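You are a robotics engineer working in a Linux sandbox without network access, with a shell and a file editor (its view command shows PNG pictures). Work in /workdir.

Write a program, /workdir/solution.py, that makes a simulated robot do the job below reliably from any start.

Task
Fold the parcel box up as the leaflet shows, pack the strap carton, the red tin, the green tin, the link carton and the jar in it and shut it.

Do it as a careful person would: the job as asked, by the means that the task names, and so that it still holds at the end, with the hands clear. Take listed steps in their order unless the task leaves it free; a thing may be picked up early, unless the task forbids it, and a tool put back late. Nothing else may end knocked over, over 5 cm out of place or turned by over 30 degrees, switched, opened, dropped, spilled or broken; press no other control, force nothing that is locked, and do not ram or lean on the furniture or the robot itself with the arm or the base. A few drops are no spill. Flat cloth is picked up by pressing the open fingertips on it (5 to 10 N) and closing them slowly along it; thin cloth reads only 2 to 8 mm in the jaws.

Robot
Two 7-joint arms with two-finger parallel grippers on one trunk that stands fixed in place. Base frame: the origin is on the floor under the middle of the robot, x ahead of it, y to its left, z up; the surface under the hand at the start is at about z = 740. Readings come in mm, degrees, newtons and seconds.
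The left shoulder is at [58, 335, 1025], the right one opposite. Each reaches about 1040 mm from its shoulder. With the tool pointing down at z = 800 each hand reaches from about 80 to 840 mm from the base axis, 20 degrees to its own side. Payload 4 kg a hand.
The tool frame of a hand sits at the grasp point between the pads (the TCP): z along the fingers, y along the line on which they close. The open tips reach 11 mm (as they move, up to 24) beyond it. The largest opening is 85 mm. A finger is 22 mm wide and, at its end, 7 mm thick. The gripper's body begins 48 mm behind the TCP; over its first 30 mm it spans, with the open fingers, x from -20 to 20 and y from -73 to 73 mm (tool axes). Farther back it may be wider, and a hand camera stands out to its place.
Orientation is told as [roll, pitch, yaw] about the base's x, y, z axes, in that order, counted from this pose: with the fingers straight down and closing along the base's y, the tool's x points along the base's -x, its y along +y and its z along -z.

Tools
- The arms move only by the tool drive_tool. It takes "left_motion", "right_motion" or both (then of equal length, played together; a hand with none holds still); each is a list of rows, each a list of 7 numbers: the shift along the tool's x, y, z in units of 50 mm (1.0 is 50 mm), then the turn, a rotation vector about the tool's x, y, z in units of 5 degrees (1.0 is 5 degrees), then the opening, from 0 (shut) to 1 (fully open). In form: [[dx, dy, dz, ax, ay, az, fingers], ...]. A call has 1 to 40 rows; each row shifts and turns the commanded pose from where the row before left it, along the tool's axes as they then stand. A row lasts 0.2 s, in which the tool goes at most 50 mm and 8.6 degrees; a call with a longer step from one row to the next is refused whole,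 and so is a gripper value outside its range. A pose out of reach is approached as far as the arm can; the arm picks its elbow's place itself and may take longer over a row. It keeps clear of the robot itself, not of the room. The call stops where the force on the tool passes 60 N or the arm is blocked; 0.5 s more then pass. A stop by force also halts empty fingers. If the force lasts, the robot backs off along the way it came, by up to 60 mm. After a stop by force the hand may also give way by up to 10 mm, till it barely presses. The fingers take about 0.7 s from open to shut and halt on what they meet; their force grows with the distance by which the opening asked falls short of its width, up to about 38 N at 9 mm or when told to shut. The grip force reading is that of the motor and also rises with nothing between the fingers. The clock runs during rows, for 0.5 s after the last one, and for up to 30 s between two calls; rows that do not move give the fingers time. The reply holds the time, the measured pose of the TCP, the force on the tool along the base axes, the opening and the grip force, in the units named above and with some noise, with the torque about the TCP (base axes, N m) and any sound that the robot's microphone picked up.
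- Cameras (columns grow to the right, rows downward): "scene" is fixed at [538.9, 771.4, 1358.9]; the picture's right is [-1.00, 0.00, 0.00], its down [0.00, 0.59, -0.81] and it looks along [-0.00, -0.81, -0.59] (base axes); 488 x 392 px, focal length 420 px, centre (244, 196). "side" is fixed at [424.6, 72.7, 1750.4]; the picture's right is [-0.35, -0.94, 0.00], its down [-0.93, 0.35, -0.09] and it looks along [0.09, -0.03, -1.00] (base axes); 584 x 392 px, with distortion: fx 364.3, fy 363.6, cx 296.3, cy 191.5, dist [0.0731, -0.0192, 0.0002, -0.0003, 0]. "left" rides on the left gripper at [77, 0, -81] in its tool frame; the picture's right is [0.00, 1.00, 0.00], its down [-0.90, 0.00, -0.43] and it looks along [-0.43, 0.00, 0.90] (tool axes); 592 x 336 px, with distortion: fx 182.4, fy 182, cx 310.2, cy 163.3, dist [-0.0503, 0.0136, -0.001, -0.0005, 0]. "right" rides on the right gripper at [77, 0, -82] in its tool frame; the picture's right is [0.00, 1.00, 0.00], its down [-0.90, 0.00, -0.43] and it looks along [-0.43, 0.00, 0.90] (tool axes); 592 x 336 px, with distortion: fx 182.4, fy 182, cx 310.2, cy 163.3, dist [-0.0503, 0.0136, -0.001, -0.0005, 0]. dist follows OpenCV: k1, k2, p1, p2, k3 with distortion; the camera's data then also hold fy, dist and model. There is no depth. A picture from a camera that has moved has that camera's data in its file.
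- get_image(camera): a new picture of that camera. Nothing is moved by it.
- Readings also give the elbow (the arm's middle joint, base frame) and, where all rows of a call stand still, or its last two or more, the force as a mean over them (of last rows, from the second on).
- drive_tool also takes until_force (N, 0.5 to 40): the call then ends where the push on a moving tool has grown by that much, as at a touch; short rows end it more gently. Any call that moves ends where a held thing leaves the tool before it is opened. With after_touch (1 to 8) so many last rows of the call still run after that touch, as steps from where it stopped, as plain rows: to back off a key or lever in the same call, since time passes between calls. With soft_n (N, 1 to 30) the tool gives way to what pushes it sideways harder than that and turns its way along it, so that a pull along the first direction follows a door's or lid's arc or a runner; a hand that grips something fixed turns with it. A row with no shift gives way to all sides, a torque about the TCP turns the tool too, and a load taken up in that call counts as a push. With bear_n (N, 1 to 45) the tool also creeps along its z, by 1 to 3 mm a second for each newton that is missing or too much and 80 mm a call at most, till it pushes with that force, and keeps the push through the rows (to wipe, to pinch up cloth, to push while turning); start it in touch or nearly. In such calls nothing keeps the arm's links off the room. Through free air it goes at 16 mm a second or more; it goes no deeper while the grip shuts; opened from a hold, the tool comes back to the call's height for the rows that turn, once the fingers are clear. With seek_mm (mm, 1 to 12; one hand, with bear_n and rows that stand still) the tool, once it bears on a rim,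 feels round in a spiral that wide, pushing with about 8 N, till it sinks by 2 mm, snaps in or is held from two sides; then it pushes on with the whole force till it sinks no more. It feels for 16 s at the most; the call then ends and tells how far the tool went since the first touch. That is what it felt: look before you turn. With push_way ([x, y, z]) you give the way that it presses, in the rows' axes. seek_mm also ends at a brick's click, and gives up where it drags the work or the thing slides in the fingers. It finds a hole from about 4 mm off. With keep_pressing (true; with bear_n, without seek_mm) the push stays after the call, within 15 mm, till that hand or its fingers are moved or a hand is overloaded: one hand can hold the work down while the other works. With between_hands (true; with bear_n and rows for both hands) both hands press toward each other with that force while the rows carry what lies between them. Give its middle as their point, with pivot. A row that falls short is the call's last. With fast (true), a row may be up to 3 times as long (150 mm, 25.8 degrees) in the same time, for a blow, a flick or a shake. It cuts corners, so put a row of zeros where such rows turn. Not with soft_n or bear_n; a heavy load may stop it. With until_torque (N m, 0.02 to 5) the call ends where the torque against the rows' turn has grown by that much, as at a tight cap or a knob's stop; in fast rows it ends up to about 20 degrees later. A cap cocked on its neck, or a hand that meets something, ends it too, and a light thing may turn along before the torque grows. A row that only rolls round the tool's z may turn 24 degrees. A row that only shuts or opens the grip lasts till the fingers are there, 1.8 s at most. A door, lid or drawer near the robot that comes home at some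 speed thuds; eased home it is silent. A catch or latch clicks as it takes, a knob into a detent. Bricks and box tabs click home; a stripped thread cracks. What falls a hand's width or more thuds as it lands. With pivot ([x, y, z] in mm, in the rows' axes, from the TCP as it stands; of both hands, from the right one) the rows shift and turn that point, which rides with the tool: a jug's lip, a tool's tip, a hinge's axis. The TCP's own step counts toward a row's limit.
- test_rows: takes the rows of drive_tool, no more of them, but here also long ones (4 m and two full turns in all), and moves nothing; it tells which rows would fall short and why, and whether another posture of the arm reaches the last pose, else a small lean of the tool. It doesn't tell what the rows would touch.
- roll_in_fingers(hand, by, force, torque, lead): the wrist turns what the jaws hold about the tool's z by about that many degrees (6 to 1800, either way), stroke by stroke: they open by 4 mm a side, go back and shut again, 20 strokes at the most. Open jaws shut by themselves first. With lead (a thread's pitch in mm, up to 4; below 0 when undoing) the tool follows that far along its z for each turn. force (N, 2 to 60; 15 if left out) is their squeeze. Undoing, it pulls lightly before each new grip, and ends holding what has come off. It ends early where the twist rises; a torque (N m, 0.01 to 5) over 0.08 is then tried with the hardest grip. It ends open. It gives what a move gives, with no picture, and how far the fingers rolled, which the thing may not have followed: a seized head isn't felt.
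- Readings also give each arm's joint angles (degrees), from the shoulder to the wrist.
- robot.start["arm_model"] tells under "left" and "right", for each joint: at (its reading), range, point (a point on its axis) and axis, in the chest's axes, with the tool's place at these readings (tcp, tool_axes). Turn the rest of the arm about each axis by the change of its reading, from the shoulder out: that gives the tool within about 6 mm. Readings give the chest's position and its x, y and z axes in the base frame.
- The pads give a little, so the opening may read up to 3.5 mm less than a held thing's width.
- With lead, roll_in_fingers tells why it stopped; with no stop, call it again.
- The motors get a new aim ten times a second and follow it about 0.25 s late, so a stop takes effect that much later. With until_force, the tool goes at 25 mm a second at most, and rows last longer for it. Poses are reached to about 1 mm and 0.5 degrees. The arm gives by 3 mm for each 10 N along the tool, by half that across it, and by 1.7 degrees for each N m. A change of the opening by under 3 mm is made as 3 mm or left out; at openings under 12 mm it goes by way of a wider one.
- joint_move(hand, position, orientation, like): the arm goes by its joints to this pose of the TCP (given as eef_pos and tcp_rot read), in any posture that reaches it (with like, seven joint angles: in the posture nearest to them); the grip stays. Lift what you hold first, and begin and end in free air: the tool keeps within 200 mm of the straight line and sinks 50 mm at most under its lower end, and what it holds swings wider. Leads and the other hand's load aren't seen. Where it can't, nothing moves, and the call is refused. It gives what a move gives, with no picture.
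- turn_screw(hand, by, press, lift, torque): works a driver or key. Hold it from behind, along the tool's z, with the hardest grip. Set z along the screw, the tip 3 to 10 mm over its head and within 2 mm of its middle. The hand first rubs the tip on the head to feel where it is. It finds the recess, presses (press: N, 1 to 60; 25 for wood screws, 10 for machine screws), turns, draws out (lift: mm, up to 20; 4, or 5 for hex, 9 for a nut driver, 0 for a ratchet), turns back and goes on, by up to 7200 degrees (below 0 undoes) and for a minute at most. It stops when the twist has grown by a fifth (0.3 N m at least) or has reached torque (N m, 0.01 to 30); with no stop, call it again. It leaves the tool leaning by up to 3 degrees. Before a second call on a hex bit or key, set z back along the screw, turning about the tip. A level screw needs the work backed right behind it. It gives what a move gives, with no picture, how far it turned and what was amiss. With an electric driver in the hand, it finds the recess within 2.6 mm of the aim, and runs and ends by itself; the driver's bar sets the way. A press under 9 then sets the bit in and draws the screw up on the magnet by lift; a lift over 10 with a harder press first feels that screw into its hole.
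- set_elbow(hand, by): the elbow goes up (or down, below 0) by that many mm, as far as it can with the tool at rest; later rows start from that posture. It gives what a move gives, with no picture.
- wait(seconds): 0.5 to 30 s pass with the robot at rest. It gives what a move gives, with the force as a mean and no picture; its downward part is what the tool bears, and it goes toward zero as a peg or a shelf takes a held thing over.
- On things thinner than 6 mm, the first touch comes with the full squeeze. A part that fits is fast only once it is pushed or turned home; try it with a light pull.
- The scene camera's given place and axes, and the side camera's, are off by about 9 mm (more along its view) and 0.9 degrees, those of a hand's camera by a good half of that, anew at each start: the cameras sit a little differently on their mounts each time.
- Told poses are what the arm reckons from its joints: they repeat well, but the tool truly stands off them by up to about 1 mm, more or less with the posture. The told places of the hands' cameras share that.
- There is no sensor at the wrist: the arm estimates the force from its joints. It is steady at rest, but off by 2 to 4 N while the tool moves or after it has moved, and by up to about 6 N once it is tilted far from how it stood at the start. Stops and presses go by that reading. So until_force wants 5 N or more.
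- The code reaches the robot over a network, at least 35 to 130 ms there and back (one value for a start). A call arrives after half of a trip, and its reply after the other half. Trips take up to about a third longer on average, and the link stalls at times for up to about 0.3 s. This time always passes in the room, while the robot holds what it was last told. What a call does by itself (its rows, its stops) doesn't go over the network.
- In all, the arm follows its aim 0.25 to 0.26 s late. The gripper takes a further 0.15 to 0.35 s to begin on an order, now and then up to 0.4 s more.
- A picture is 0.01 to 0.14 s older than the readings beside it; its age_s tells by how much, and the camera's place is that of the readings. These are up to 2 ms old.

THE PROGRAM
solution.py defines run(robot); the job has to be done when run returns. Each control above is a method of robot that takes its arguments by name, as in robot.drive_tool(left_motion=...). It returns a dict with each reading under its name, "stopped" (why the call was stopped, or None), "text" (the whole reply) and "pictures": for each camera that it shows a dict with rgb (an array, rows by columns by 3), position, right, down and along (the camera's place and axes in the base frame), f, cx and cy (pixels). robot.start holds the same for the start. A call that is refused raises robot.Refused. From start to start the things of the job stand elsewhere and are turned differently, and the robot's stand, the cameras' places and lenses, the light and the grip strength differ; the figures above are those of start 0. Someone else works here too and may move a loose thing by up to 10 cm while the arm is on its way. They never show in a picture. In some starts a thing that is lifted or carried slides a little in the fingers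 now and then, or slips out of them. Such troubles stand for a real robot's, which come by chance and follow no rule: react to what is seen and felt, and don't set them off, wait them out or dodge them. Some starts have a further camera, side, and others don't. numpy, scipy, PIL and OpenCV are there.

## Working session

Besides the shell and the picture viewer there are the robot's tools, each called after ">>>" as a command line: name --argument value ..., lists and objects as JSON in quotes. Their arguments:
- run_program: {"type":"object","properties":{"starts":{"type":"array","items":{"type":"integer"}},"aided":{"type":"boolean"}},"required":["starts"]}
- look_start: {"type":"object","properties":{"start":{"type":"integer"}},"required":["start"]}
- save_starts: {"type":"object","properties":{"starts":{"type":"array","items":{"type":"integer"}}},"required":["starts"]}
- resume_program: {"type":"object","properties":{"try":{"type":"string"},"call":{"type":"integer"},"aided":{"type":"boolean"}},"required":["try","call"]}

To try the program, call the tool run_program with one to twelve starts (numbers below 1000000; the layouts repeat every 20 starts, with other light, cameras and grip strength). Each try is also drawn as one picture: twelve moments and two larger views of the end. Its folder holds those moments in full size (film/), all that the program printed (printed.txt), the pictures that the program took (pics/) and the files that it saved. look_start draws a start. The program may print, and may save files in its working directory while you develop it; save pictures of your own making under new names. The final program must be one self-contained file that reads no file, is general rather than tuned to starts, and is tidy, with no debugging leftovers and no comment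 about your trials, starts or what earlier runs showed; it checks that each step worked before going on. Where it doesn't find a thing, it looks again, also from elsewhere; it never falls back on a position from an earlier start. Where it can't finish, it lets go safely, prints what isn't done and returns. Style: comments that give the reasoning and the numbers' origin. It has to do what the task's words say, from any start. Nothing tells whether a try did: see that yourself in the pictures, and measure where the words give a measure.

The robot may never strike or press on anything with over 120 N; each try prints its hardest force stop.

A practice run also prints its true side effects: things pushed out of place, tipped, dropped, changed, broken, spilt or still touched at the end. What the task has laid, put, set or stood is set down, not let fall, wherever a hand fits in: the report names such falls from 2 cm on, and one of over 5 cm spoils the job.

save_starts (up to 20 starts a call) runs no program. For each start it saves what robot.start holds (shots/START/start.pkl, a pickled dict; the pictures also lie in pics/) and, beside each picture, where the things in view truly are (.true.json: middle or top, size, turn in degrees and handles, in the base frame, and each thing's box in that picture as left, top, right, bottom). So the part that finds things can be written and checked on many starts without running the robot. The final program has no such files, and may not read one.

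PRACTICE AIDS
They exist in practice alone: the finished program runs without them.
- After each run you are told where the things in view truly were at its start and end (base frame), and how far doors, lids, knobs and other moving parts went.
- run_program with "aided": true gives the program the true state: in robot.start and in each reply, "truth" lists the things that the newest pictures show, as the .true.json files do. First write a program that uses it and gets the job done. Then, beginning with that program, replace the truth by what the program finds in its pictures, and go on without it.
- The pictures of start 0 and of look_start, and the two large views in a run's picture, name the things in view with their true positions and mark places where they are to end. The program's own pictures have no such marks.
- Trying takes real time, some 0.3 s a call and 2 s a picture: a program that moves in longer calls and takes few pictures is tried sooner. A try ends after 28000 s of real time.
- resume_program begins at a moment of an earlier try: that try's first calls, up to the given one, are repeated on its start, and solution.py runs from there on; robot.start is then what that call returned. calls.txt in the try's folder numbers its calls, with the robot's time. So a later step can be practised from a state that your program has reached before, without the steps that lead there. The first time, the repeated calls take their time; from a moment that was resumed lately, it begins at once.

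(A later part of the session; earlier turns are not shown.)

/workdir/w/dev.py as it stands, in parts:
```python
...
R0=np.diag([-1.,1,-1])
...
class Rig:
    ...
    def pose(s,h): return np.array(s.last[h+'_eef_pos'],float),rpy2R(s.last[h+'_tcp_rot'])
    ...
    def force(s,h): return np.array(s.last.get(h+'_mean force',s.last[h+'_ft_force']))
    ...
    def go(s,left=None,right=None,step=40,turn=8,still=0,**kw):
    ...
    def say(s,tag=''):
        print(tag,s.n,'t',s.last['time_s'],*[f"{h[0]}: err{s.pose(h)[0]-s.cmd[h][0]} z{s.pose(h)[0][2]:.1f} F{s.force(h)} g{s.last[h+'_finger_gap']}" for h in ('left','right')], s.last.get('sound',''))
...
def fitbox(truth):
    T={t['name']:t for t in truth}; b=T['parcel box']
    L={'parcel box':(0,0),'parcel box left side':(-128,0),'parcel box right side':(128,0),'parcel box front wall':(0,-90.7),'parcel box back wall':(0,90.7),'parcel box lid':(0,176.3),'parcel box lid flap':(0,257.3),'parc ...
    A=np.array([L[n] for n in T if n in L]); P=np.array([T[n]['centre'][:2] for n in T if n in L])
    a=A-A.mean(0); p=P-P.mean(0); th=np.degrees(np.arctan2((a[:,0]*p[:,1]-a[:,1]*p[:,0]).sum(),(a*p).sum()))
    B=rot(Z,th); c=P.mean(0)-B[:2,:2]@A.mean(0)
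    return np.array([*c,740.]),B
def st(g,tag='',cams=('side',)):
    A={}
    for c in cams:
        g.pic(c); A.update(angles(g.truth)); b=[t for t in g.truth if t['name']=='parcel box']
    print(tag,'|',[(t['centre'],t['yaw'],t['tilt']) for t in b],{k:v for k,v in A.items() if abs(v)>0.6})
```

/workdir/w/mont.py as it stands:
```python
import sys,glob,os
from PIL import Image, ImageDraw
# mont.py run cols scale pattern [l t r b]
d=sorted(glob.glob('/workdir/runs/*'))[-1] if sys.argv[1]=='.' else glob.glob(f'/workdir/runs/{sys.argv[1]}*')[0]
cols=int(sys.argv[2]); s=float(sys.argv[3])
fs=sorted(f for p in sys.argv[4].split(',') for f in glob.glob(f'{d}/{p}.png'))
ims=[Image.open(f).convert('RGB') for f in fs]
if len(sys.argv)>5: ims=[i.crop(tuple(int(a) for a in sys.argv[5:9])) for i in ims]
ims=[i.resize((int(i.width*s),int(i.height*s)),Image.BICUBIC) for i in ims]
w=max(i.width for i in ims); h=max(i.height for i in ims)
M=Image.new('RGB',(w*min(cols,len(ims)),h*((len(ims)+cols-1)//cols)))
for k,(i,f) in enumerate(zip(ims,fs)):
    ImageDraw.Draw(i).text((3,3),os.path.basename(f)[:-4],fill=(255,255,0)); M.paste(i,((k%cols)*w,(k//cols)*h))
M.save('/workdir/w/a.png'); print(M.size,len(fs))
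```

>>> run_program --starts '[17]' --aided true

```text
start 17: the program ran to its end; ended at 25 s after 16 calls; force stops 0; side effects: post is still touched; picture: runs/005_start17/film.png
truly, at the start (base frame, mm): parcel box middle [428.0, 11.0, 741.0], turned -94.0 degrees; strap carton middle [389.0, 269.0, 749.0], turned -45.0 degrees; parcel box inside top [430.0, 10.0, 743.0], turned -94.0 degrees; red tin middle [250.0, 263.0, 752.0], turned -135.0 degrees; green tin middle [291.0, -189.0, 752.0], turned 27.0 degrees; link carton middle [473.0, -269.0, 749.0], turned -45.0 degrees; jar middle [443.0, -204.0, 754.0], turned -139.0 degrees; parcel box right back ear middle [510.0, -123.0, 741.0], turned to 0.0 degrees (shut 90.0, open 0.0); parcel box left back ear middle [526.0, 132.0, 741.0], turned to 0.0 degrees (shut 90.0, open 0.0); parcel box right side middle [420.0, -117.0, 741.0], turned to 0.0 degrees (shut 90.0, open 0.0); parcel box left side middle [436.0, 138.0, 741.0], turned to 0.0 degrees (shut 90.0, open 0.0); parcel box right lid wing middle [599.0, -119.0, 741.0], turned to 0.0 degrees (shut 90.0, open 0.0); parcel box left lid wing middle [614.0, 117.0, 741.0], turned to 0.0 degrees (shut 90.0, open 0.0); parcel box right front ear middle [327.0, -111.0, 741.0], turned to -0.0 degrees (shut 90.0, open 0.0); parcel box left front ear middle [344.0, 144.0, 741.0], turned to -0.0 degrees (shut 90.0, open 0.0); parcel box back wall middle [519.0, 5.0, 741.0], turned to -0.0 degrees (shut 90.0, open 0.0)
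truly, at the end (base frame, mm): parcel box middle [428.0, 11.0, 741.0], turned -94.0 degrees; strap carton middle [389.0, 269.0, 749.0], turned -45.0 degrees; parcel box inside top [430.0, 10.0, 743.0], turned -94.0 degrees; red tin middle [250.0, 263.0, 752.0], turned -135.0 degrees; green tin middle [291.0, -189.0, 752.0], turned 27.0 degrees; parcel box left side middle [436.0, 138.0, 741.0], turned to 0.0 degrees (shut 90.0, open 0.0); parcel box right side middle [420.0, -117.0, 741.0], turned to 0.0 degrees (shut 90.0, open 0.0); parcel box left back ear middle [526.0, 132.0, 741.0], turned to 0.0 degrees (shut 90.0, open 0.0); parcel box front wall middle [337.0, 16.0, 741.0], turned to 0.0 degrees (shut 90.0, open 0.0); parcel box back wall middle [519.0, 5.0, 741.0], turned to 0.0 degrees (shut 90.0, open 0.0); parcel box left front ear middle [344.0, 144.0, 742.0], turned to -0.0 degrees (shut 90.0, open 0.0); parcel box wall top middle [313.0, 18.0, 741.0], turned to -0.0 degrees (shut 90.0, open 0.0); parcel box right back ear middle [510.0, -123.0, 741.0], turned to 0.0 degrees (shut 90.0, open 0.0); parcel box right front ear middle [327.0, -111.0, 741.0], turned to 0.0 degrees (shut 90.0, open 0.0); parcel box inner wall middle [288.0, 20.0, 742.0], turned to -0.0 degrees (shut 90.0, open 0.0); parcel box lid middle [604.0, -1.0, 742.0], turned to -0.0 degrees (shut 90.0, open 0.0)
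truly, parts that move: parcel box right back ear turns from 90 (shut) to 0 (open) degrees: 0 at the start, 0 to 0 on the way, 0 at the end; parcel box left back ear turns from 90 (shut) to 0 (open) degrees: 0 at the start, 0 to 0 on the way, 0 at the end; parcel box right side turns from 90 (shut) to 0 (open) degrees: 0 at the start, 0 to 0 on the way, 0 at the end; parcel box left side turns from 90 (shut) to 0 (open) degrees: 0 at the start, 0 to 0 on the way, 0 at the end; parcel box right lid wing turns from 90 (shut) to 0 (open) degrees: 0 at the start, 0 to 0 on the way, 0 at the end; parcel box left lid wing turns from 90 (shut) to 0 (open) degrees: 0 at the start, 0 to 0 on the way, 0 at the end; parcel box right front ear turns from 90 (shut) to 0 (open) degrees: -0 at the start, -0 to -0 on the way, 0 at the end; parcel box left front ear turns from 90 (shut) to 0 (open) degrees: -0 at the start, -0 to -0 on the way, -0 at the end
e on the tool changed by as much as was asked; the commanded pose now lies on the row's line, as far along as the tool got
touch 5 t 12.5 l: err[0. 0. 0.] z764.1 F[-0.8 -1.8  0.3] g0.0 r: err[-0.4  0.   0.7] z778.8 F[ 0.9 -1.3  2.1] g0.0 
time_s: 12.5
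left_eef_pos: [439.0, 175.7, 764.1]
left_tcp_rot: [-0.1, 0.1, -93.7]
left_ft_force: [-0.8, -1.8, 0.3]
left_ft_torque: [0.2, -0.13, -0.09]
left_finger_gap: 0.0
left_finger_force: 32.5
left_joint angles: [27.4, 38.9, 7.7, 113.7, -10.1, 28.2, -98.7]
left_elbow: [298.0, 213.0, 1352.0]
right_eef_pos: [425.2, -27.1, 778.8]
right_tcp_rot: [0.1, -25.1, 86.6]
right_ft_force: [0.9, -1.3, 2.1]
right_ft_torque: [-0.06, 0.1, 0.11]
right_finger_gap: 0.0
right_finger_force: 28.2
right_joint angles: [11.3, 42.3, -20.2, 115.8, -37.0, 14.2, -83.3]
right_elbow: [337.1, -280.1, 1337.0]
left joints allow a turn about the tool's z of: [350.0, -130.0]
chest position: [0.1, -0.1, 1024.8]
chest axes: [[1.0, 0.0, 0.0], [0.0, 1.0, 0.0], [0.0, 0.0, 1.0]]
stopped in row 9 (left hand): the force on the tool changed by as much as was asked; the commanded pose now lies on the row's line, as far along as the tool got
up 6 t 13.9 l: err[ 0.   0.  -0.5] z764.1 F[-1.  -1.8  0.1] g0.0 r: err[-0.4  0.   0.7] z778.8 F[ 0.9 -1.3  2.1] g0.0 
up 7 t 15.3 l: err[ 0.  -0.2  0. ] z765.1 F[-0.5 -0.8  0.2] g0.0 r: err[-0.4  0.   0.7] z778.8 F[ 0.8 -1.4  2.1] g0.0 
up 8 t 16.7 l: err[ 0.  -0.2 -0.5] z765.1 F[-0.5 -0.8  0.2] g0.0 r: err[-0.4  0.   0.7] z778.8 F[ 0.8 -1.4  2.1] g0.0 
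up 9 t 18.1 l: err[ 0.  -0.1 -0.2] z765.9 F[ 0.2 -0.1 -0.2] g0.0 r: err[-0.4  0.   0.7] z778.8 F[ 0.9 -1.4  2.1] g0.0 
  TXT ["stopped in row 10 (right hand): the force on the tool changed by as much as was asked; the commanded pose now lies on the row's line, as far along as the tool got"]
  STOP stopped in row 10 (right hand): the force on the tool changed by as much as was asked; the commanded pose now lies on the row's line, as far along as the tool got
hold 10 t 20.7 l: err[ 0.  -0.1 -0.2] z765.9 F[ 0.1  0.  -0.3] g0.0 r: err[0. 0. 0.] z768.8 F[-0.7 -1.7  4.3] g0.0 
press 11 t 22.1 l: err[ 0.  -0.1 -0.2] z765.9 F[ 0.2 -0.1 -0.3] g0.0 r: err[-0.1  0.   0.9] z768.7 F[-1.1 -1.5  6.3] g0.0 
press 12 t 23.5 l: err[-0.1 -0.1 -0.2] z765.9 F[ 0.3 -0.1 -0.3] g0.0 r: err[-0.1  0.   1.8] z768.6 F[-1.5 -1.9  8.4] g0.0 
press 13 t 24.9 l: err[-0.1 -0.1 -0.1] z766.0 F[ 0.3 -0.1 -0.3] g0.0 r: err[-0.1  0.   2.8] z768.6 F[-1.9 -2.3 10.6] g0.0 
ready | [([428.0, 11.0, 741.0], -94.0, 0)] {}
```

```bash
cd /workdir; python3 w/mont.py . 2 1.5 'pics/0[1-9]*'; cat runs/005*/calls.txt | tail -5
cat > solution.py <<'E'
import sys; sys.path.insert(0,'/workdir/w')
from dev import *
def run(robot):
    g=Rig(robot)
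    c,B=fitbox(pickle.load(open('/workdir/w/truth17.pkl','rb')))
    P=lambda x,y,z: c+B@[x,y,z]
    L=lambda: B.T@(g.pose('left')[0]-c)
    RL=B@R0
    g.go(left=[(P(-166,0,24.6),RL)],still=3); g.say('low'); print(L())
    g.go(left=[(P(-150,0,24.6),RL)],step=1,until_force=5); g.say('touch'); print(L())
    x0=L()[0]
    st(g,'touch',('left',))
    R=-x0-11-106.5
    print('R',R)
    for a in (5,10,20,30):
        r=R-1.5
        g.go(left=[(P(-106.5-11-r*np.cos(np.radians(b)),0,24.6+r*np.sin(np.radians(b))),RL) for b in (a-2.5,a)],still=2); g.say(a); print(L())
        st(g,a,('left',))
    st(g,'end',('scene',))
E
python3 - <<'E'
import json,glob,pickle
th={}
for f in glob.glob('/workdir/shots/17/pics/*.true.json'):
    for t in json.load(open(f))['things']: th[t['name']]=t
pickle.dump(list(th.values()),open('/workdir/w/truth17.pkl','wb'))
E
```

```text
(1776, 1176) 3
12 23.5 s drive_tool
13 24.9 s drive_tool
14 24.9 s get_image
15 25.1 s get_image
16 25.1 s get_image
```

View /workdir/w/a.png

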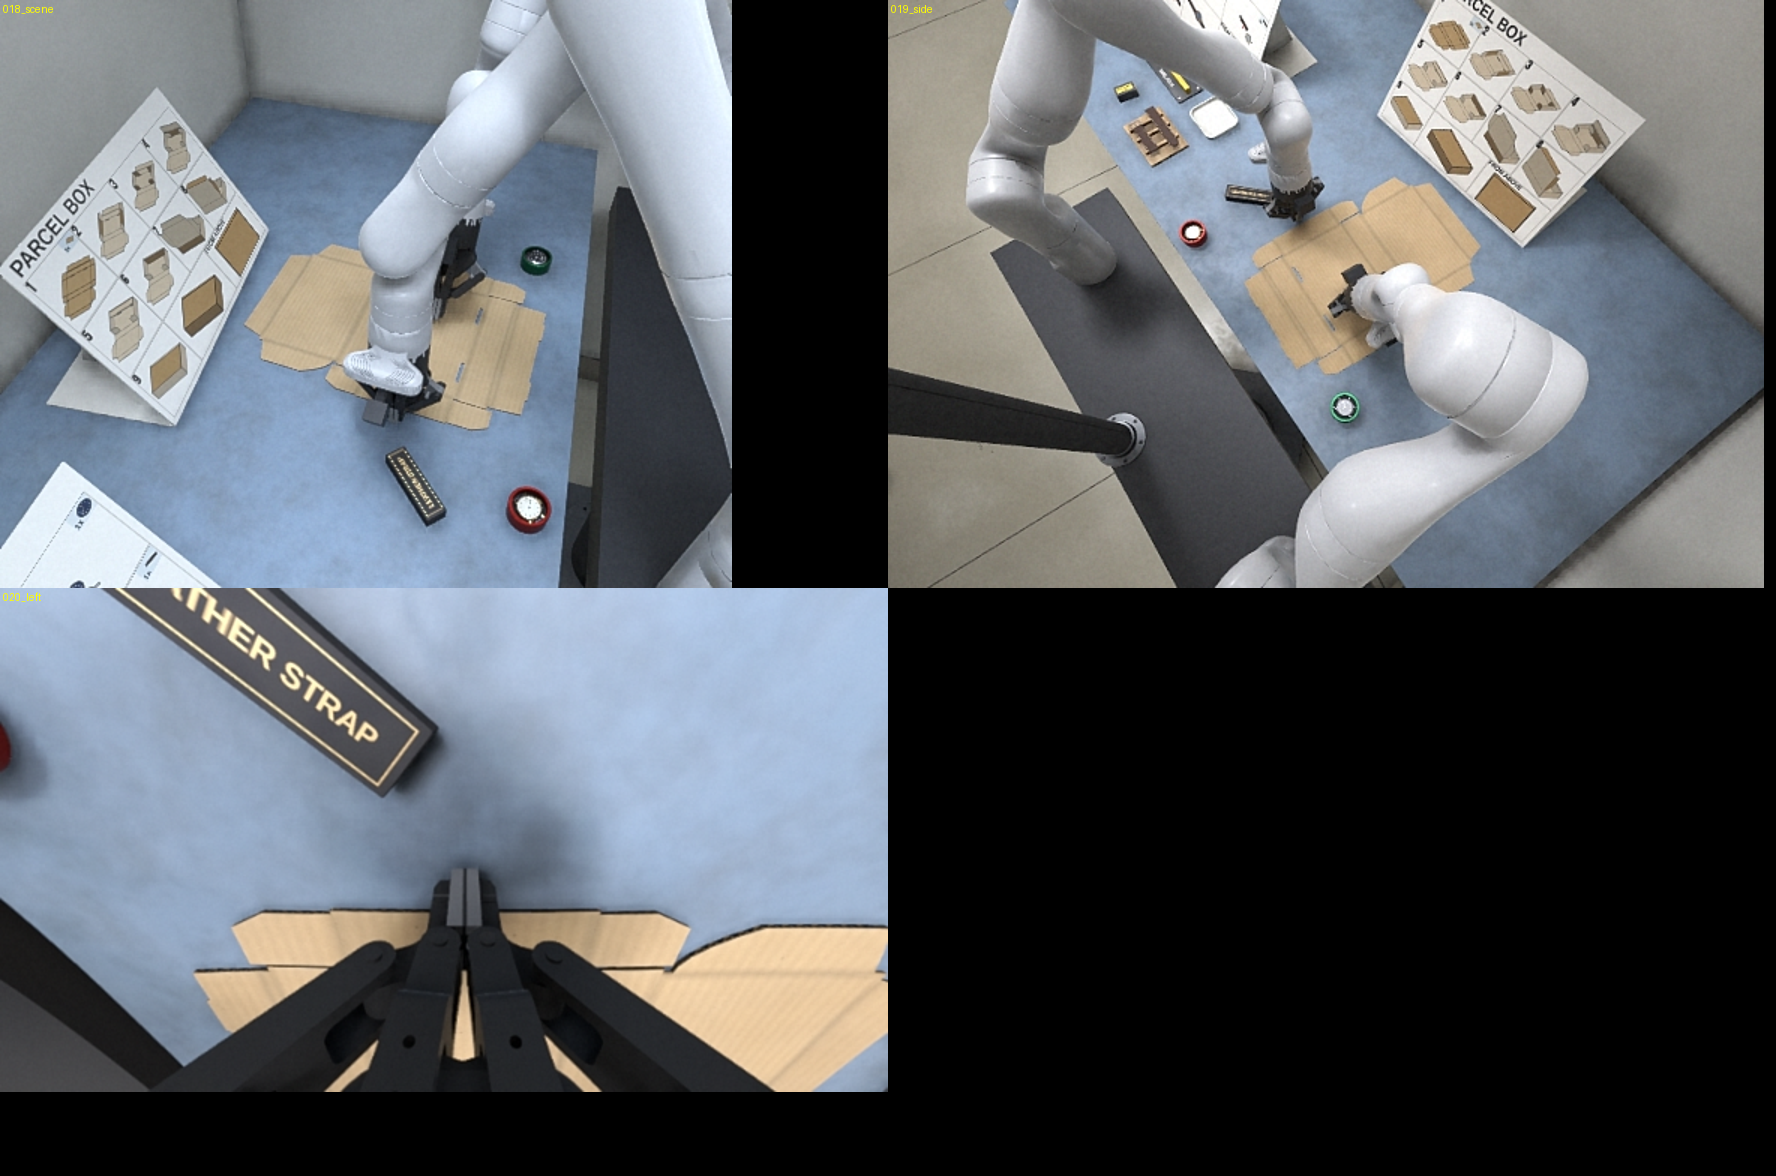

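>>> resume_program --try "runs/005_start17" --call 13 --aided true

```text
start 17: the program ran to its end; ended at 35 s after 12 calls; force stops 0; side effects: post is still touched; picture: runs/006_start17/film.png
truly, at the start (base frame, mm): parcel box middle [428.0, 11.0, 741.0], turned -94.0 degrees; strap carton middle [389.0, 269.0, 749.0], turned -45.0 degrees; parcel box inside top [430.0, 10.0, 743.0], turned -94.0 degrees; red tin middle [250.0, 263.0, 752.0], turned -135.0 degrees; green tin middle [291.0, -189.0, 752.0], turned 27.0 degrees; link carton middle [473.0, -269.0, 749.0], turned -45.0 degrees; jar middle [443.0, -204.0, 754.0], turned -139.0 degrees; parcel box right back ear middle [510.0, -123.0, 741.0], turned to 0.0 degrees (shut 90.0, open 0.0); parcel box left back ear middle [526.0, 132.0, 741.0], turned to 0.0 degrees (shut 90.0, open 0.0); parcel box right side middle [420.0, -117.0, 741.0], turned to 0.0 degrees (shut 90.0, open 0.0); parcel box left side middle [436.0, 138.0, 741.0], turned to 0.0 degrees (shut 90.0, open 0.0); parcel box right lid wing middle [599.0, -119.0, 741.0], turned to 0.0 degrees (shut 90.0, open 0.0); parcel box left lid wing middle [614.0, 117.0, 741.0], turned to 0.0 degrees (shut 90.0, open 0.0); parcel box right front ear middle [327.0, -111.0, 741.0], turned to -0.0 degrees (shut 90.0, open 0.0); parcel box left front ear middle [344.0, 144.0, 741.0], turned to -0.0 degrees (shut 90.0, open 0.0); parcel box back wall middle [519.0, 5.0, 741.0], turned to -0.0 degrees (shut 90.0, open 0.0)
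truly, at the end (base frame, mm): parcel box middle [428.0, 10.0, 741.0], turned -94.0 degrees; strap carton middle [389.0, 269.0, 749.0], turned -45.0 degrees; parcel box inside top [430.0, 10.0, 743.0], turned -94.0 degrees; red tin middle [250.0, 263.0, 752.0], turned -135.0 degrees; green tin middle [291.0, -189.0, 752.0], turned 27.0 degrees; link carton middle [473.0, -269.0, 749.0], turned -45.0 degrees; jar middle [443.0, -204.0, 754.0], turned -139.0 degrees; parcel box left side middle [436.0, 138.0, 742.0], turned to 0.4 degrees (shut 90.0, open 0.0); parcel box right side middle [420.0, -118.0, 742.0], turned to 0.0 degrees (shut 90.0, open 0.0); parcel box front wall middle [337.0, 16.0, 741.0], turned to 0.0 degrees (shut 90.0, open 0.0); parcel box back wall middle [519.0, 4.0, 741.0], turned to 0.0 degrees (shut 90.0, open 0.0); parcel box left back ear middle [526.0, 132.0, 742.0], turned to 0.0 degrees (shut 90.0, open 0.0); parcel box left front ear middle [344.0, 144.0, 742.0], turned to -0.0 degrees (shut 90.0, open 0.0); parcel box wall top middle [313.0, 17.0, 742.0], turned to -0.0 degrees (shut 90.0, open 0.0); parcel box right back ear middle [510.0, -123.0, 742.0], turned to 0.0 degrees (shut 90.0, open 0.0); parcel box right front ear middle [327.0, -112.0, 742.0], turned to 0.0 degrees (shut 90.0, open 0.0)
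truly, parts that move: parcel box right back ear turns from 90 (shut) to 0 (open) degrees: 0 at the start, 0 to 0 on the way, 0 at the end; parcel box left back ear turns from 90 (shut) to 0 (open) degrees: 0 at the start, 0 to 0 on the way, 0 at the end; parcel box right side turns from 90 (shut) to 0 (open) degrees: 0 at the start, 0 to 0 on the way, 0 at the end; parcel box left side turns from 90 (shut) to 0 (open) degrees: 0 at the start, 0 to 0.4 on the way, 0.4 at the end; parcel box right lid wing turns from 90 (shut) to 0 (open) degrees: 0 at the start, 0 to 0 on the way, 0 at the end; parcel box left lid wing turns from 90 (shut) to 0 (open) degrees: 0 at the start, 0 to 0 on the way, 0 at the end; parcel box right front ear turns from 90 (shut) to 0 (open) degrees: -0 at the start, -0 to -0 on the way, 0 at the end; parcel box left front ear turns from 90 (shut) to 0 (open) degrees: -0 at the start, -0 to -0 on the way, -0 at the end
low 1 t 26.2 l: err[-0.1  0.1 -0.2] z764.4 F[-1.8 -0.  -0.4] g0.0 r: err[0. 0. 0.] z768.3 F[-1.9 -2.3 10.6] g0.0 
[-166.1   -0.1   24.4]
  TXT ["stopped in row 7 (left hand): the force on the tool changed by as much as was asked; the commanded pose now lies on the row's line, as far along as the tool got"]
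  STOP stopped in row 7 (left hand): the force on the tool changed by as much as was asked; the commanded pose now lies on the row's line, as far along as the tool got
touch 2 t 28.3 l: err[0. 0. 0.] z764.2 F[-2.3 -0.2 -0.5] g0.0 r: err[ 0.  -0.2  0.2] z768.5 F[-0.8 -1.7  4.9] g0.0 
[-160.6    0.1   24.2]
touch | [([428.0, 10.0, 741.0], -94.0, 0)] {}
R 43.08841574072832
5 4 t 29.8 l: err[ 0.5  0.3 -0.3] z767.9 F[-0.8 -1.1 -0.8] g0.0 r: err[0.  0.  0.2] z768.5 F[-1.3 -1.3  4.5] g0.0 
[-159.2    0.4   27.9]
5 | [([428.0, 10.0, 741.0], -94.0, 0)] {}
10 6 t 31.3 l: err[ 0.4  0.  -0.1] z771.7 F[-1.4 -0.8  0.6] g0.0 r: err[0.  0.  0.2] z768.5 F[-1.4 -1.2  4.5] g0.0 
[-158.5    0.4   31.7]
10 | [([428.0, 10.0, 741.0], -94.0, 0)] {}
20 8 t 32.9 l: err[-0.1  0.1  0.3] z779.1 F[-1.2  1.2 -1.5] g0.0 r: err[ 0.  -0.1  0.2] z768.5 F[-1.3 -1.3  4.4] g0.0 
[-156.7   -0.1   39.1]
20 | [([428.0, 10.0, 741.0], -94.0, 0)] {}
30 10 t 34.4 l: err[ 0.3  0.3 -0.3] z785.1 F[-1.6  0.8 -0.3] g0.0 r: err[ 0.  -0.1  0.2] z768.5 F[-1.3 -1.4  4.4] g0.0 
[-153.8    0.3   45.1]
30 | [([428.0, 10.0, 741.0], -94.0, 0)] {}
end | [([428.0, 10.0, 741.0], -94.0, 0)] {}
```

```bash
cd /workdir; cat > solution.py <<'E'
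import sys; sys.path.insert(0,'/workdir/w')
from dev import *
def run(robot):
    g=Rig(robot)
    c,B=fitbox(pickle.load(open('/workdir/w/truth17.pkl','rb')))
    P=lambda x,y,z: c+B@[x,y,z]
    L=lambda: B.T@(g.pose('left')[0]-c)
    RL=B@R0
    g.go(right=[(g.cmd['right'][0]-Z*9,None)],step=3,still=2); g.say('press')
    g.go(left=[(P(-166,0,24.6),RL)],still=3); g.say('low'); print(L())
    for x in (-161,-160,-159,-158,-157):
        g.go(left=[(P(x,0,24.6),RL)],still=3); g.say(x); print(L())
    st(g,'touch',('left',))
    r=43.1-3.6
    for a in (2,5,10,20,30):
        g.go(left=[(P(-106.5-11-r*np.cos(np.radians(b)),0,24.6+43*np.sin(np.radians(b))),RL) for b in (a-1,a)],step=1.5,still=3); g.say(a); print(L())
        st(g,a,('left',))
    st(g,'end',('scene',))
E
```

```text
(no output)
```

>>> resume_program --try "runs/005_start17" --call 13 --aided true

```text
start 17: the program ran to its end; ended at 45 s after 19 calls; force stops 0; side effects: post is still touched; picture: runs/007_start17/film.png
truly, at the start (base frame, mm): parcel box middle [428.0, 11.0, 741.0], turned -94.0 degrees; strap carton middle [389.0, 269.0, 749.0], turned -45.0 degrees; parcel box inside top [430.0, 10.0, 743.0], turned -94.0 degrees; red tin middle [250.0, 263.0, 752.0], turned -135.0 degrees; green tin middle [291.0, -189.0, 752.0], turned 27.0 degrees; link carton middle [473.0, -269.0, 749.0], turned -45.0 degrees; jar middle [443.0, -204.0, 754.0], turned -139.0 degrees; parcel box right back ear middle [510.0, -123.0, 741.0], turned to 0.0 degrees (shut 90.0, open 0.0); parcel box left back ear middle [526.0, 132.0, 741.0], turned to 0.0 degrees (shut 90.0, open 0.0); parcel box right side middle [420.0, -117.0, 741.0], turned to 0.0 degrees (shut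 90.0, open 0.0); parcel box left side middle [436.0, 138.0, 741.0], turned to 0.0 degrees (shut 90.0, open 0.0); parcel box right lid wing middle [599.0, -119.0, 741.0], turned to 0.0 degrees (shut 90.0, open 0.0); parcel box left lid wing middle [614.0, 117.0, 741.0], turned to 0.0 degrees (shut 90.0, open 0.0); parcel box right front ear middle [327.0, -111.0, 741.0], turned to -0.0 degrees (shut 90.0, open 0.0); parcel box left front ear middle [344.0, 144.0, 741.0], turned to -0.0 degrees (shut 90.0, open 0.0); parcel box back wall middle [519.0, 5.0, 741.0], turned to -0.0 degrees (shut 90.0, open 0.0)
truly, at the end (base frame, mm): parcel box middle [428.0, 11.0, 741.0], turned -94.0 degrees; strap carton middle [389.0, 269.0, 749.0], turned -45.0 degrees; parcel box inside top [430.0, 10.0, 743.0], turned -94.0 degrees; red tin middle [250.0, 263.0, 752.0], turned -135.0 degrees; green tin middle [291.0, -189.0, 752.0], turned 27.0 degrees; parcel box left side middle [437.0, 138.0, 742.0], turned to 0.9 degrees (shut 90.0, open 0.0); parcel box right side middle [420.0, -117.0, 741.0], turned to 0.1 degrees (shut 90.0, open 0.0); parcel box front wall middle [338.0, 16.0, 741.0], turned to 0.0 degrees (shut 90.0, open 0.0); parcel box back wall middle [519.0, 5.0, 741.0], turned to 0.1 degrees (shut 90.0, open 0.0); parcel box left back ear middle [526.0, 132.0, 742.0], turned to 0.0 degrees (shut 90.0, open 0.0); parcel box left front ear middle [344.0, 144.0, 742.0], turned to -0.0 degrees (shut 90.0, open 0.0); parcel box wall top middle [313.0, 18.0, 742.0], turned to -0.0 degrees (shut 90.0, open 0.0); parcel box right back ear middle [510.0, -123.0, 741.0], turned to 0.1 degrees (shut 90.0, open 0.0); parcel box right front ear middle [327.0, -111.0,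 742.0], turned to 0.0 degrees (shut 90.0, open 0.0); parcel box inner wall middle [288.0, 20.0, 742.0], turned to -0.0 degrees (shut 90.0, open 0.0); parcel box lid middle [604.0, -1.0, 742.0], turned to -0.0 degrees (shut 90.0, open 0.0)
truly, parts that move: parcel box right back ear turns from 90 (shut) to 0 (open) degrees: 0 at the start, 0 to 0.1 on the way, 0.1 at the end; parcel box left back ear turns from 90 (shut) to 0 (open) degrees: 0 at the start, 0 to 0 on the way, 0 at the end; parcel box right side turns from 90 (shut) to 0 (open) degrees: 0 at the start, 0 to 0.1 on the way, 0.1 at the end; parcel box left side turns from 90 (shut) to 0 (open) degrees: 0 at the start, 0 to 4 on the way, 0.9 at the end; parcel box right lid wing turns from 90 (shut) to 0 (open) degrees: 0 at the start, 0 to 0 on the way, 0 at the end; parcel box left lid wing turns from 90 (shut) to 0 (open) degrees: 0 at the start, 0 to 0 on the way, 0 at the end; parcel box right front ear turns from 90 (shut) to 0 (open) degrees: -0 at the start, -0 to -0 on the way, 0 at the end; parcel box left front ear turns from 90 (shut) to 0 (open) degrees: -0 at the start, -0 to -0 on the way, -0 at the end
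press 1 t 26.4 l: err[-0.2  0.   0.1] z766.6 F[ 0.3 -0.1 -0.3] g0.0 r: err[ 0.  -0.1  8.6] z767.9 F[-4.9 -5.  27.6] g0.0 
low 2 t 27.8 l: err[-0.5  0.2 -0.2] z764.4 F[ 0.1 -0.4 -0.4] g0.0 r: err[ 0.  -0.1  8.6] z767.9 F[-4.9 -4.9 27.6] g0.0 
[-166.2   -0.5   24.4]
-161 3 t 29.2 l: err[-0.4  0.6 -0.1] z764.5 F[-1.  -0.8  0.9] g0.0 r: err[0.  0.  8.6] z767.9 F[-4.8 -4.9 27.6] g0.0 
[-161.6   -0.4   24.5]
-160 4 t 30.6 l: err[-0.1  0.5  0.1] z764.7 F[-1.1 -1.8  0.5] g0.0 r: err[0.  0.  8.6] z767.9 F[-4.9 -4.9 27.6] g0.0 
[-160.5   -0.1   24.7]
-159 5 t 32.0 l: err[ 0.1  1.1 -0.3] z764.3 F[-1.1  1.8  0.1] g0.0 r: err[0.  0.  8.6] z767.9 F[-4.9 -4.9 27.6] g0.0 
[-160.1   -0.    24.3]
-158 6 t 33.4 l: err[ 0.2  2.  -0.2] z764.4 F[-1.6  3.6  0.3] g0.0 r: err[0.  0.  8.6] z767.9 F[-4.8 -4.9 27.6] g0.0 
[-160.     0.1   24.4]
-157 7 t 34.8 l: err[ 0.2  3.  -0.2] z764.4 F[-0.7  5.6  0.3] g0.0 r: err[0.  0.  8.6] z767.9 F[-4.8 -4.9 27.6] g0.0 
[-160.    -0.    24.4]
touch | [([428.0, 11.0, 741.0], -94.0, 0)] {}
2 9 t 36.5 l: err[ 0.1  3.  -1. ] z765.1 F[-0.3  5.2 -0.6] g0.0 r: err[0.1 0.  8.6] z767.9 F[-4.9 -5.  27.6] g0.0 
[-160.    -0.1   25.1]
2 | [([428.0, 11.0, 741.0], -94.0, 0)] {'left side': 1.2}
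5 11 t 38.4 l: err[-0.   3.3 -1.2] z767.1 F[ 0.1  5.5 -1.5] g0.0 r: err[0.1 0.  8.6] z767.9 F[-4.9 -5.  27.6] g0.0 
[-160.2   -0.2   27.1]
5 | [([428.0, 11.0, 741.0], -94.0, 0)] {'left side': 4.0}
10 13 t 40.3 l: err[ 0.1 -0.  -0.1] z772.0 F[-0.8 -0.5 -0.6] g0.0 r: err[0.1 0.  8.6] z767.9 F[-4.8 -4.8 27.5] g0.0 
[-156.4    0.1   32. ]
10 | [([428.0, 11.0, 741.0], -94.0, 0)] {'left side': 0.9}
20 15 t 42.7 l: err[-0.3  0.6 -0.5] z778.8 F[-2.1 -0.2 -0.3] g0.0 r: err[0.1 0.  8.6] z767.9 F[-4.8 -4.8 27.5] g0.0 
[-155.2   -0.3   38.8]
20 | [([428.0, 11.0, 741.0], -94.0, 0)] {'left side': 0.9}
30 17 t 45.2 l: err[ 0.1 -0.  -0.2] z785.9 F[-2.5  0.  -1.1] g0.0 r: err[0.1 0.  8.6] z767.9 F[-4.8 -4.7 27.4] g0.0 
[-151.7    0.1   45.9]
30 | [([428.0, 11.0, 741.0], -94.0, 0)] {'left side': 0.9}
end | [([428.0, 11.0, 741.0], -94.0, 0)] {'left side': 0.9}
```

```bash
cd /workdir; cat > solution.py <<'E'
import sys; sys.path.insert(0,'/workdir/w')
from dev import *
def run(robot):
    g=Rig(robot)
    c,B=fitbox(pickle.load(open('/workdir/w/truth17.pkl','rb')))
    P=lambda x,y,z: c+B@[x,y,z]
    L=lambda: B.T@(g.pose('left')[0]-c)
    RL=B@R0
    def say(t): print(t,L(),'F',B.T@g.force('left'),'FR',B.T@g.force('right'),end=' '); st(g,'',('left',))
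    g.go(right=[(g.cmd['right'][0]-Z*11,None)],step=3,still=2)
    g.go(left=[(P(-166,0,24.4),RL)],still=3)
    g.go(left=[(P(-153,0,24.4),RL)],step=2,still=3); say('pre')
    r=43.1-7.5
    a0=0
    for a in (4,8,12,16,22,30):
        g.go(left=[(P(-106.5-11-r*np.cos(np.radians(b)),0,24.4+43*np.sin(np.radians(b))),RL) for b in ((a+a0)/2,a)],step=1.5,still=3); say(a); a0=a
    for x in (-135,-125,-117.5,-110,-100):
        g.go(left=[(P(x,0,46),RL)],step=4,still=3); say(x)
    g.go(left=[(P(-150,0,46),RL)],step=10,still=3); say('released')
    robot.wait(seconds=20); say('waited')
    st(g,'end',('scene',))
E
```

```text
(no output)
```

>>> resume_program --try "runs/005_start17" --call 13 --aided true

```text
start 17: the program ran to its end; ended at 74 s after 31 calls; force stops 0; side effects: post is still touched; picture: runs/008_start17/film.png
truly, at the start (base frame, mm): parcel box middle [428.0, 11.0, 741.0], turned -94.0 degrees; strap carton middle [389.0, 269.0, 749.0], turned -45.0 degrees; parcel box inside top [430.0, 10.0, 743.0], turned -94.0 degrees; red tin middle [250.0, 263.0, 752.0], turned -135.0 degrees; green tin middle [291.0, -189.0, 752.0], turned 27.0 degrees; link carton middle [473.0, -269.0, 749.0], turned -45.0 degrees; jar middle [443.0, -204.0, 754.0], turned -139.0 degrees; parcel box right back ear middle [510.0, -123.0, 741.0], turned to 0.0 degrees (shut 90.0, open 0.0); parcel box left back ear middle [526.0, 132.0, 741.0], turned to 0.0 degrees (shut 90.0, open 0.0); parcel box right side middle [420.0, -117.0, 741.0], turned to 0.0 degrees (shut 90.0, open 0.0); parcel box left side middle [436.0, 138.0, 741.0], turned to 0.0 degrees (shut 90.0, open 0.0); parcel box right lid wing middle [599.0, -119.0, 741.0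], turned to 0.0 degrees (shut 90.0, open 0.0); parcel box left lid wing middle [614.0, 117.0, 741.0], turned to 0.0 degrees (shut 90.0, open 0.0); parcel box right front ear middle [327.0, -111.0, 741.0], turned to -0.0 degrees (shut 90.0, open 0.0); parcel box left front ear middle [344.0, 144.0, 741.0], turned to -0.0 degrees (shut 90.0, open 0.0); parcel box back wall middle [519.0, 5.0, 741.0], turned to -0.0 degrees (shut 90.0, open 0.0)
truly, at the end (base frame, mm): parcel box middle [429.0, 11.0, 741.0], turned -94.0 degrees; strap carton middle [389.0, 269.0, 749.0], turned -45.0 degrees; parcel box inside top [430.0, 11.0, 743.0], turned -94.0 degrees; red tin middle [250.0, 263.0, 752.0], turned -135.0 degrees; green tin middle [291.0, -189.0, 752.0], turned 27.0 degrees; parcel box left side middle [437.0, 139.0, 741.0], turned to 0.0 degrees (shut 90.0, open 0.0); parcel box right side middle [420.0, -117.0, 741.0], turned to 0.1 degrees (shut 90.0, open 0.0); parcel box front wall middle [338.0, 17.0, 741.0], turned to 0.0 degrees (shut 90.0, open 0.0); parcel box back wall middle [519.0, 5.0, 741.0], turned to 0.1 degrees (shut 90.0, open 0.0); parcel box left back ear middle [527.0, 133.0, 742.0], turned to 0.1 degrees (shut 90.0, open 0.0); parcel box left front ear middle [344.0, 144.0, 742.0], turned to -0.0 degrees (shut 90.0, open 0.0); parcel box wall top middle [313.0, 18.0, 742.0], turned to -0.0 degrees (shut 90.0, open 0.0); parcel box right back ear middle [510.0, -123.0, 742.0], turned to 0.1 degrees (shut 90.0, open 0.0); parcel box right front ear middle [328.0, -111.0, 742.0], turned to 0.0 degrees (shut 90.0, open 0.0); parcel box inner wall middle [289.0, 20.0, 742.0], turned to -0.0 degrees (shut 90.0, open 0.0); parcel box lid middle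 [604.0, -1.0, 742.0], turned to -0.1 degrees (shut 90.0, open 0.0)
truly, parts that move: parcel box right back ear turns from 90 (shut) to 0 (open) degrees: 0 at the start, 0 to 0.1 on the way, 0.1 at the end; parcel box left back ear turns from 90 (shut) to 0 (open) degrees: 0 at the start, 0 to 0.1 on the way, 0.1 at the end; parcel box right side turns from 90 (shut) to 0 (open) degrees: 0 at the start, 0 to 0.1 on the way, 0.1 at the end; parcel box left side turns from 90 (shut) to 0 (open) degrees: 0 at the start, 0 to 12.2 on the way, 0 at the end; parcel box right lid wing turns from 90 (shut) to 0 (open) degrees: 0 at the start, 0 to 0 on the way, 0 at the end; parcel box left lid wing turns from 90 (shut) to 0 (open) degrees: 0 at the start, 0 to 0 on the way, 0 at the end; parcel box right front ear turns from 90 (shut) to 0 (open) degrees: -0 at the start, -0 to -0 on the way, 0 at the end; parcel box left front ear turns from 90 (shut) to 0 (open) degrees: -0 at the start, -0 to -0 on the way, -0 at the end
pre [-159.8   -0.8   24.5] F [-11.7  -1.3   1.1] FR [ 6.5 -5.6 34. ]  | [([428.0, 11.0, 741.0], -94.0, 0)] {}
4 [-159.7   -0.7   25.7] F [-10.2  -0.5  -1.4] FR [ 6.6 -5.6 34.1]  | [([428.0, 11.0, 741.0], -94.0, 0)] {'left side': 1.7}
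8 [-159.5   -0.7   28.4] F [-10.6   1.4  -1.5] FR [ 6.6 -5.6 34.1]  | [([428.0, 10.0, 741.0], -94.0, 0)] {'left side': 5.3}
12 [-159.1   -0.7   31.3] F [-11.1   0.2  -1. ] FR [ 6.6 -5.6 34.1]  | [([428.0, 10.0, 741.0], -94.0, 0)] {'left side': 9.3}
16 [-158.5   -0.8   34.2] F [-9.8  0.1 -1.4] FR [ 6.7 -5.6 34. ]  | [([428.0, 10.0, 741.0], -94.0, 0)] {'left side': 12.2}
22 [-150.5   -0.6   40.7] F [-0.5 -2.7 -0.5] FR [ 6.5 -5.5 33.9]  | [([428.0, 10.0, 741.0], -94.0, 0)] {}
30 [-147.9   -0.    45.6] F [ 0.6 -0.9 -1.1] FR [ 6.4 -5.5 33.9]  | [([428.0, 10.0, 741.0], -94.0, 0)] {}
-135 [-135.    -0.1   45.6] F [-0.5 -1.4  0.6] FR [ 6.3 -5.5 33.9]  | [([428.0, 10.0, 741.0], -94.0, 0)] {}
-125 [-124.7   -0.2   45.9] F [ 0.8 -1.5 -0.1] FR [ 6.2 -5.5 33.9]  | [([428.0, 11.0, 741.0], -94.0, 0)] {}
-117.5 [-117.5   -0.3   45.9] F [-1.1 -1.8 -0.6] FR [ 6.2 -5.5 33.8]  | [([428.0, 11.0, 741.0], -94.0, 0)] {}
-110 [-110.1   -0.    45.8] F [-0.8 -1.2 -0.5] FR [ 6.1 -5.4 33.8]  | [([428.0, 11.0, 741.0], -94.0, 0)] {}
-100 [-100.3   -0.3   46.3] F [ 0.3 -2.  -0.8] FR [ 6.1 -5.5 33.8]  | [([428.0, 11.0, 741.0], -94.0, 0)] {}
released [-150.3   -0.2   46.2] F [ 0.  -2.  -0.3] FR [ 6.1 -5.5 33.8]  | [([428.0, 11.0, 741.0], -94.0, 0)] {}
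waited [-150.3   -0.2   46.2] F [ 0.  -2.  -0.3] FR [ 6.1 -5.5 33.8]  | [([429.0, 11.0, 741.0], -94.0, 0)] {}
end | [([429.0, 11.0, 741.0], -94.0, 0)] {}
```

```bash
cd /workdir; cat > solution.py <<'E'
import sys; sys.path.insert(0,'/workdir/w')
from dev import *
def run(robot):
    g=Rig(robot)
    c,B=fitbox(pickle.load(open('/workdir/w/truth17.pkl','rb')))
    P=lambda x,y,z: c+B@[x,y,z]
    L=lambda: B.T@(g.pose('left')[0]-c)
    RL=B@R0
    def say(t): print(t,L(),'F',B.T@g.force('left'),end=' '); st(g,'',('left',))
    g.go(right=[(g.cmd['right'][0]-Z*14,None)],step=3,still=2)
    g.go(left=[(P(-166,0,24.2),RL)],still=3)
    g.go(left=[(P(-148,0,24.2),RL)],step=2,still=3); say('pre')
    r=43.1-12.5
    a0=0
    arc=lambda b,r: P(-106.5-11-r*np.cos(np.radians(b)),0,24.2+(r+5)*np.sin(np.radians(b))+min(b/3,2.))
    for a in (6,12,18,24,32,40,50):
        g.go(left=[(arc(b,r),RL) for b in ((a+a0)/2,a)],step=1.5,still=3); say(a); a0=a
    g.go(left=[(arc(50,50),RL)],step=3,still=3); say('released')
    g.go(left=[(P(-170,0,60),RL),(P(-170,0,28),RL)],step=10,still=3); say('low')
    for x,z in ((-150,32),(-140,40),(-130,48),(-117.5,50),(-150,50)):
        g.go(left=[(P(x,0,z),RL)],step=4,still=3); say(x)
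    robot.wait(seconds=20); say('waited')
    for x,z in ((-105,50),(-140,50),(-95,48),(-140,48)):
        g.go(left=[(P(x,0,z),RL)],step=4,still=3); say(x)
    st(g,'end',('scene',))
E
```

```text
(no output)
```

>>> resume_program --try "runs/005_start17" --call 13 --aided true

```text
start 17: the program ran to its end; ended at 99 s after 43 calls; force stops 0; side effects: post is still touched; picture: runs/009_start17/film.png
truly, at the start (base frame, mm): parcel box middle [428.0, 11.0, 741.0], turned -94.0 degrees; strap carton middle [389.0, 269.0, 749.0], turned -45.0 degrees; parcel box inside top [430.0, 10.0, 743.0], turned -94.0 degrees; red tin middle [250.0, 263.0, 752.0], turned -135.0 degrees; green tin middle [291.0, -189.0, 752.0], turned 27.0 degrees; link carton middle [473.0, -269.0, 749.0], turned -45.0 degrees; jar middle [443.0, -204.0, 754.0], turned -139.0 degrees; parcel box right back ear middle [510.0, -123.0, 741.0], turned to 0.0 degrees (shut 90.0, open 0.0); parcel box left back ear middle [526.0, 132.0, 741.0], turned to 0.0 degrees (shut 90.0, open 0.0); parcel box right side middle [420.0, -117.0, 741.0], turned to 0.0 degrees (shut 90.0, open 0.0); parcel box left side middle [436.0, 138.0, 741.0], turned to 0.0 degrees (shut 90.0, open 0.0); parcel box right lid wing middle [599.0, -119.0, 741.0], turned to 0.0 degrees (shut 90.0, open 0.0); parcel box left lid wing middle [614.0, 117.0, 741.0], turned to 0.0 degrees (shut 90.0, open 0.0); parcel box right front ear middle [327.0, -111.0, 741.0], turned to -0.0 degrees (shut 90.0, open 0.0); parcel box left front ear middle [344.0, 144.0, 741.0], turned to -0.0 degrees (shut 90.0, open 0.0); parcel box back wall middle [519.0, 5.0, 741.0], turned to -0.0 degrees (shut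 90.0, open 0.0)
truly, at the end (base frame, mm): parcel box middle [429.0, 10.0, 741.0], turned -94.0 degrees; strap carton middle [389.0, 269.0, 749.0], turned -45.0 degrees; parcel box inside top [431.0, 10.0, 743.0], turned -94.0 degrees; red tin middle [250.0, 263.0, 752.0], turned -135.0 degrees; green tin middle [291.0, -189.0, 752.0], turned 27.0 degrees; parcel box left side middle [437.0, 124.0, 762.0], turned to 70.6 degrees (shut 90.0, open 0.0); parcel box right side middle [421.0, -118.0, 742.0], turned to 0.1 degrees (shut 90.0, open 0.0); parcel box left front ear middle [344.0, 130.0, 762.0], turned to -0.2 degrees (shut 90.0, open 0.0); parcel box left back ear middle [527.0, 118.0, 762.0], turned to -0.2 degrees (shut 90.0, open 0.0); parcel box front wall middle [339.0, 16.0, 742.0], turned to 0.0 degrees (shut 90.0, open 0.0); parcel box back wall middle [520.0, 4.0, 741.0], turned to 0.1 degrees (shut 90.0, open 0.0); parcel box wall top middle [314.0, 18.0, 742.0], turned to -0.0 degrees (shut 90.0, open 0.0); parcel box right back ear middle [511.0, -123.0, 742.0], turned to 0.1 degrees (shut 90.0, open 0.0); parcel box right front ear middle [328.0, -111.0, 742.0], turned to 0.0 degrees (shut 90.0, open 0.0); parcel box inner wall middle [289.0, 19.0, 742.0], turned to -0.0 degrees (shut 90.0, open 0.0); parcel box lid middle [605.0, -1.0, 742.0], turned to -0.1 degrees (shut 90.0, open 0.0)
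truly, parts that move: parcel box right back ear turns from 90 (shut) to 0 (open) degrees: 0 at the start, 0 to 0.1 on the way, 0.1 at the end; parcel box left back ear turns from 90 (shut) to 0 (open) degrees: 0 at the start, -0.2 to 0.1 on the way, -0.2 at the end; parcel box right side turns from 90 (shut) to 0 (open) degrees: 0 at the start, 0 to 0.1 on the way, 0.1 at the end; parcel box left side turns from 90 (shut) to 0 (open) degrees: 0 at the start, 0 to 134.2 on the way, 70.6 at the end; parcel box right lid wing turns from 90 (shut) to 0 (open) degrees: 0 at the start, 0 to 0 on the way, 0 at the end; parcel box left lid wing turns from 90 (shut) to 0 (open) degrees: 0 at the start, 0 to 0 on the way, 0 at the end; parcel box right front ear turns from 90 (shut) to 0 (open) degrees: -0 at the start, -0 to -0 on the way, 0 at the end; parcel box left front ear turns from 90 (shut) to 0 (open) degrees: -0 at the start, -0.2 to -0 on the way, -0.2 at the end
pre [-159.6   -0.8   24.4] F [-16.5  -1.    2.1]  | [([428.0, 10.0, 741.0], -94.0, 0)] {}
6 [-159.2   -0.6   28. ] F [-16.6  -1.4   0.5]  | [([428.0, 10.0, 741.0], -94.0, 0)] {'left side': 4.9}
12 [-158.5   -0.7   31.5] F [-17.6  -1.2  -0.8]  | [([428.0, 10.0, 741.0], -94.0, 0)] {'left side': 9.9}
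18 [-157.9   -0.5   35. ] F [-16.7  -1.6  -0.8]  | [([428.0, 10.0, 741.0], -94.0, 0)] {'left side': 14.4}
24 [-156.3   -0.5   39.3] F [-17.6  -3.4  -0.3]  | [([428.0, 10.0, 741.0], -94.0, 0)] {'left side': 20.5}
32 [-153.5   -0.4   45.3] F [-16.5  -1.5   2.7]  | [([428.0, 10.0, 741.0], -94.0, 0)] {'left side': 29.5}
40 [-150.8   -0.3   50.1] F [-16.7  -2.7   5.9]  | [([428.0, 10.0, 741.0], -94.0, 0)] {'left side': 36.9}
50 [-145.6   -0.4   56. ] F [-13.2  -3.3   9. ]  | [([429.0, 10.0, 741.0], -94.0, 0)] {'left side': 47.5}
released [-149.4   -0.    67.9] F [ 0.8 -1.2 -0. ]  | [([429.0, 10.0, 741.0], -94.0, 0)] {'left side': 20.9}
low [-170.2   -0.2   27.5] F [ 0.  -2.7 -0.1]  | [([429.0, 10.0, 741.0], -94.0, 0)] {'left side': 20.9}
-150 [-155.8   -0.5   32.2] F [-10.5  -4.6   3.8]  | [([429.0, 10.0, 741.0], -94.0, 0)] {'left side': 24.0}
-140 [-146.2    0.6   42.3] F [-14.   -3.2   7.5]  | [([429.0, 10.0, 741.0], -94.0, 0)] {'left side': 47.8}
-130 [-132.5    0.9   48.3] F [-5.6 -1.7  3.4]  | [([429.0, 10.0, 741.0], -94.0, 0)] {'left side': 69.6}
-117.5 [-119.4    0.6   50.3] F [-2.8 -0.3  1.9]  | [([429.0, 10.0, 741.0], -94.0, 0)] {'left side': 88.4}
-150 [-150.3    0.1   49.3] F [-0.1 -0.7 -0.2]  | [([429.0, 10.0, 741.0], -94.0, 0)] {'left side': 44.7}
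waited [-150.3    0.1   49.3] F [-0.1 -0.7 -0.2]  | [([429.0, 10.0, 741.0], -94.0, 0)] {'left side': 44.6}
-105 [-107.3   -0.1   49.1] F [-5.2  0.8 -0. ]  | [([429.0, 10.0, 741.0], -94.0, 0)] {'left side': 115.6}
-140 [-139.9   -0.    49.5] F [ 1.1 -0.5  1.5]  | [([429.0, 10.0, 741.0], -94.0, 0)] {'left side': 59.8}
-95 [-98.3  -0.5  46.9] F [-5.4 -2.2  0.5]  | [([429.0, 10.0, 741.0], -94.0, 0)] {'left side': 134.2}
-140 [-140.    -0.3   47.2] F [ 0.1 -1.3 -0.3]  | [([429.0, 10.0, 741.0], -94.0, 0)] {'left side': 70.6}
end | [([429.0, 10.0, 741.0], -94.0, 0)] {'left side': 70.6}
```

```bash
cd /workdir; head -3 runs/009*/calls.txt; tail -2 runs/009*/calls.txt; python3 -c "import mujoco" 2>&1 | tail -1; pip list 2>/dev/null | head -30; which gcc cc clang
cat >> w/dev.py <<'E'

import os
def save(g,name,**kw):
    pickle.dump(dict(cmd=g.cmd,g=g.g,n=g.n,**kw),open(f'/workdir/w/ck_{name}.pkl','wb')); print('CHECKPOINT',name,os.path.basename(os.getcwd()),g.n)
def load(g,name):
    d=pickle.load(open(f'/workdir/w/ck_{name}.pkl','rb')); g.cmd=d['cmd']; g.g=d['g']; g.n=d['n']; return d
def reach(g):
    "how far the tips lie beyond the TCP at opening g (0..1)"
    s=np.array([0,.25,.5,.75,1]); return float(np.interp(g,s,[24.1,23.3,21,17,11]))
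E
cat > solution.py <<'E'
import sys; sys.path.insert(0,'/workdir/w')
from dev import *
def run(robot):
    g=Rig(robot)
    c,B=fitbox(pickle.load(open('/workdir/w/truth17.pkl','rb')))
    P=lambda x,y,z: c+B@[x,y,z]
    L=lambda: B.T@(g.pose('left')[0]-c)
    RL=B@R0
    def say(t): print(t,L(),'F',B.T@g.force('left'),end=' '); st(g,'',('left',))
    for x,z in ((-95,46),(-90,42),(-86,38),(-84,35),(-83,32),(-82,29),(-82,27)):
        g.go(left=[(P(x,0,z),RL)],step=4,still=3); say(x)
    g.go(left=[(P(-95,0,55),RL),(P(-140,0,55),RL)],step=10,still=3); say('rel')
    st(g,'end',('scene',))
E
```

```text
1 3.0 s drive_tool
2 6.0 s drive_tool
3 9.3 s drive_tool
55 98.5 s get_image
56 98.6 s get_imagewhich: no gcc in (/usr/local/sbin:/usr/local/bin:/usr/sbin:/usr/bin:/sbin:/bin)
which: no cc in (/usr/local/sbin:/usr/local/bin:/usr/sbin:/usr/bin:/sbin:/bin)
which: no clang in (/usr/local/sbin:/usr/local/bin:/usr/sbin:/usr/bin:/sbin:/bin)
```

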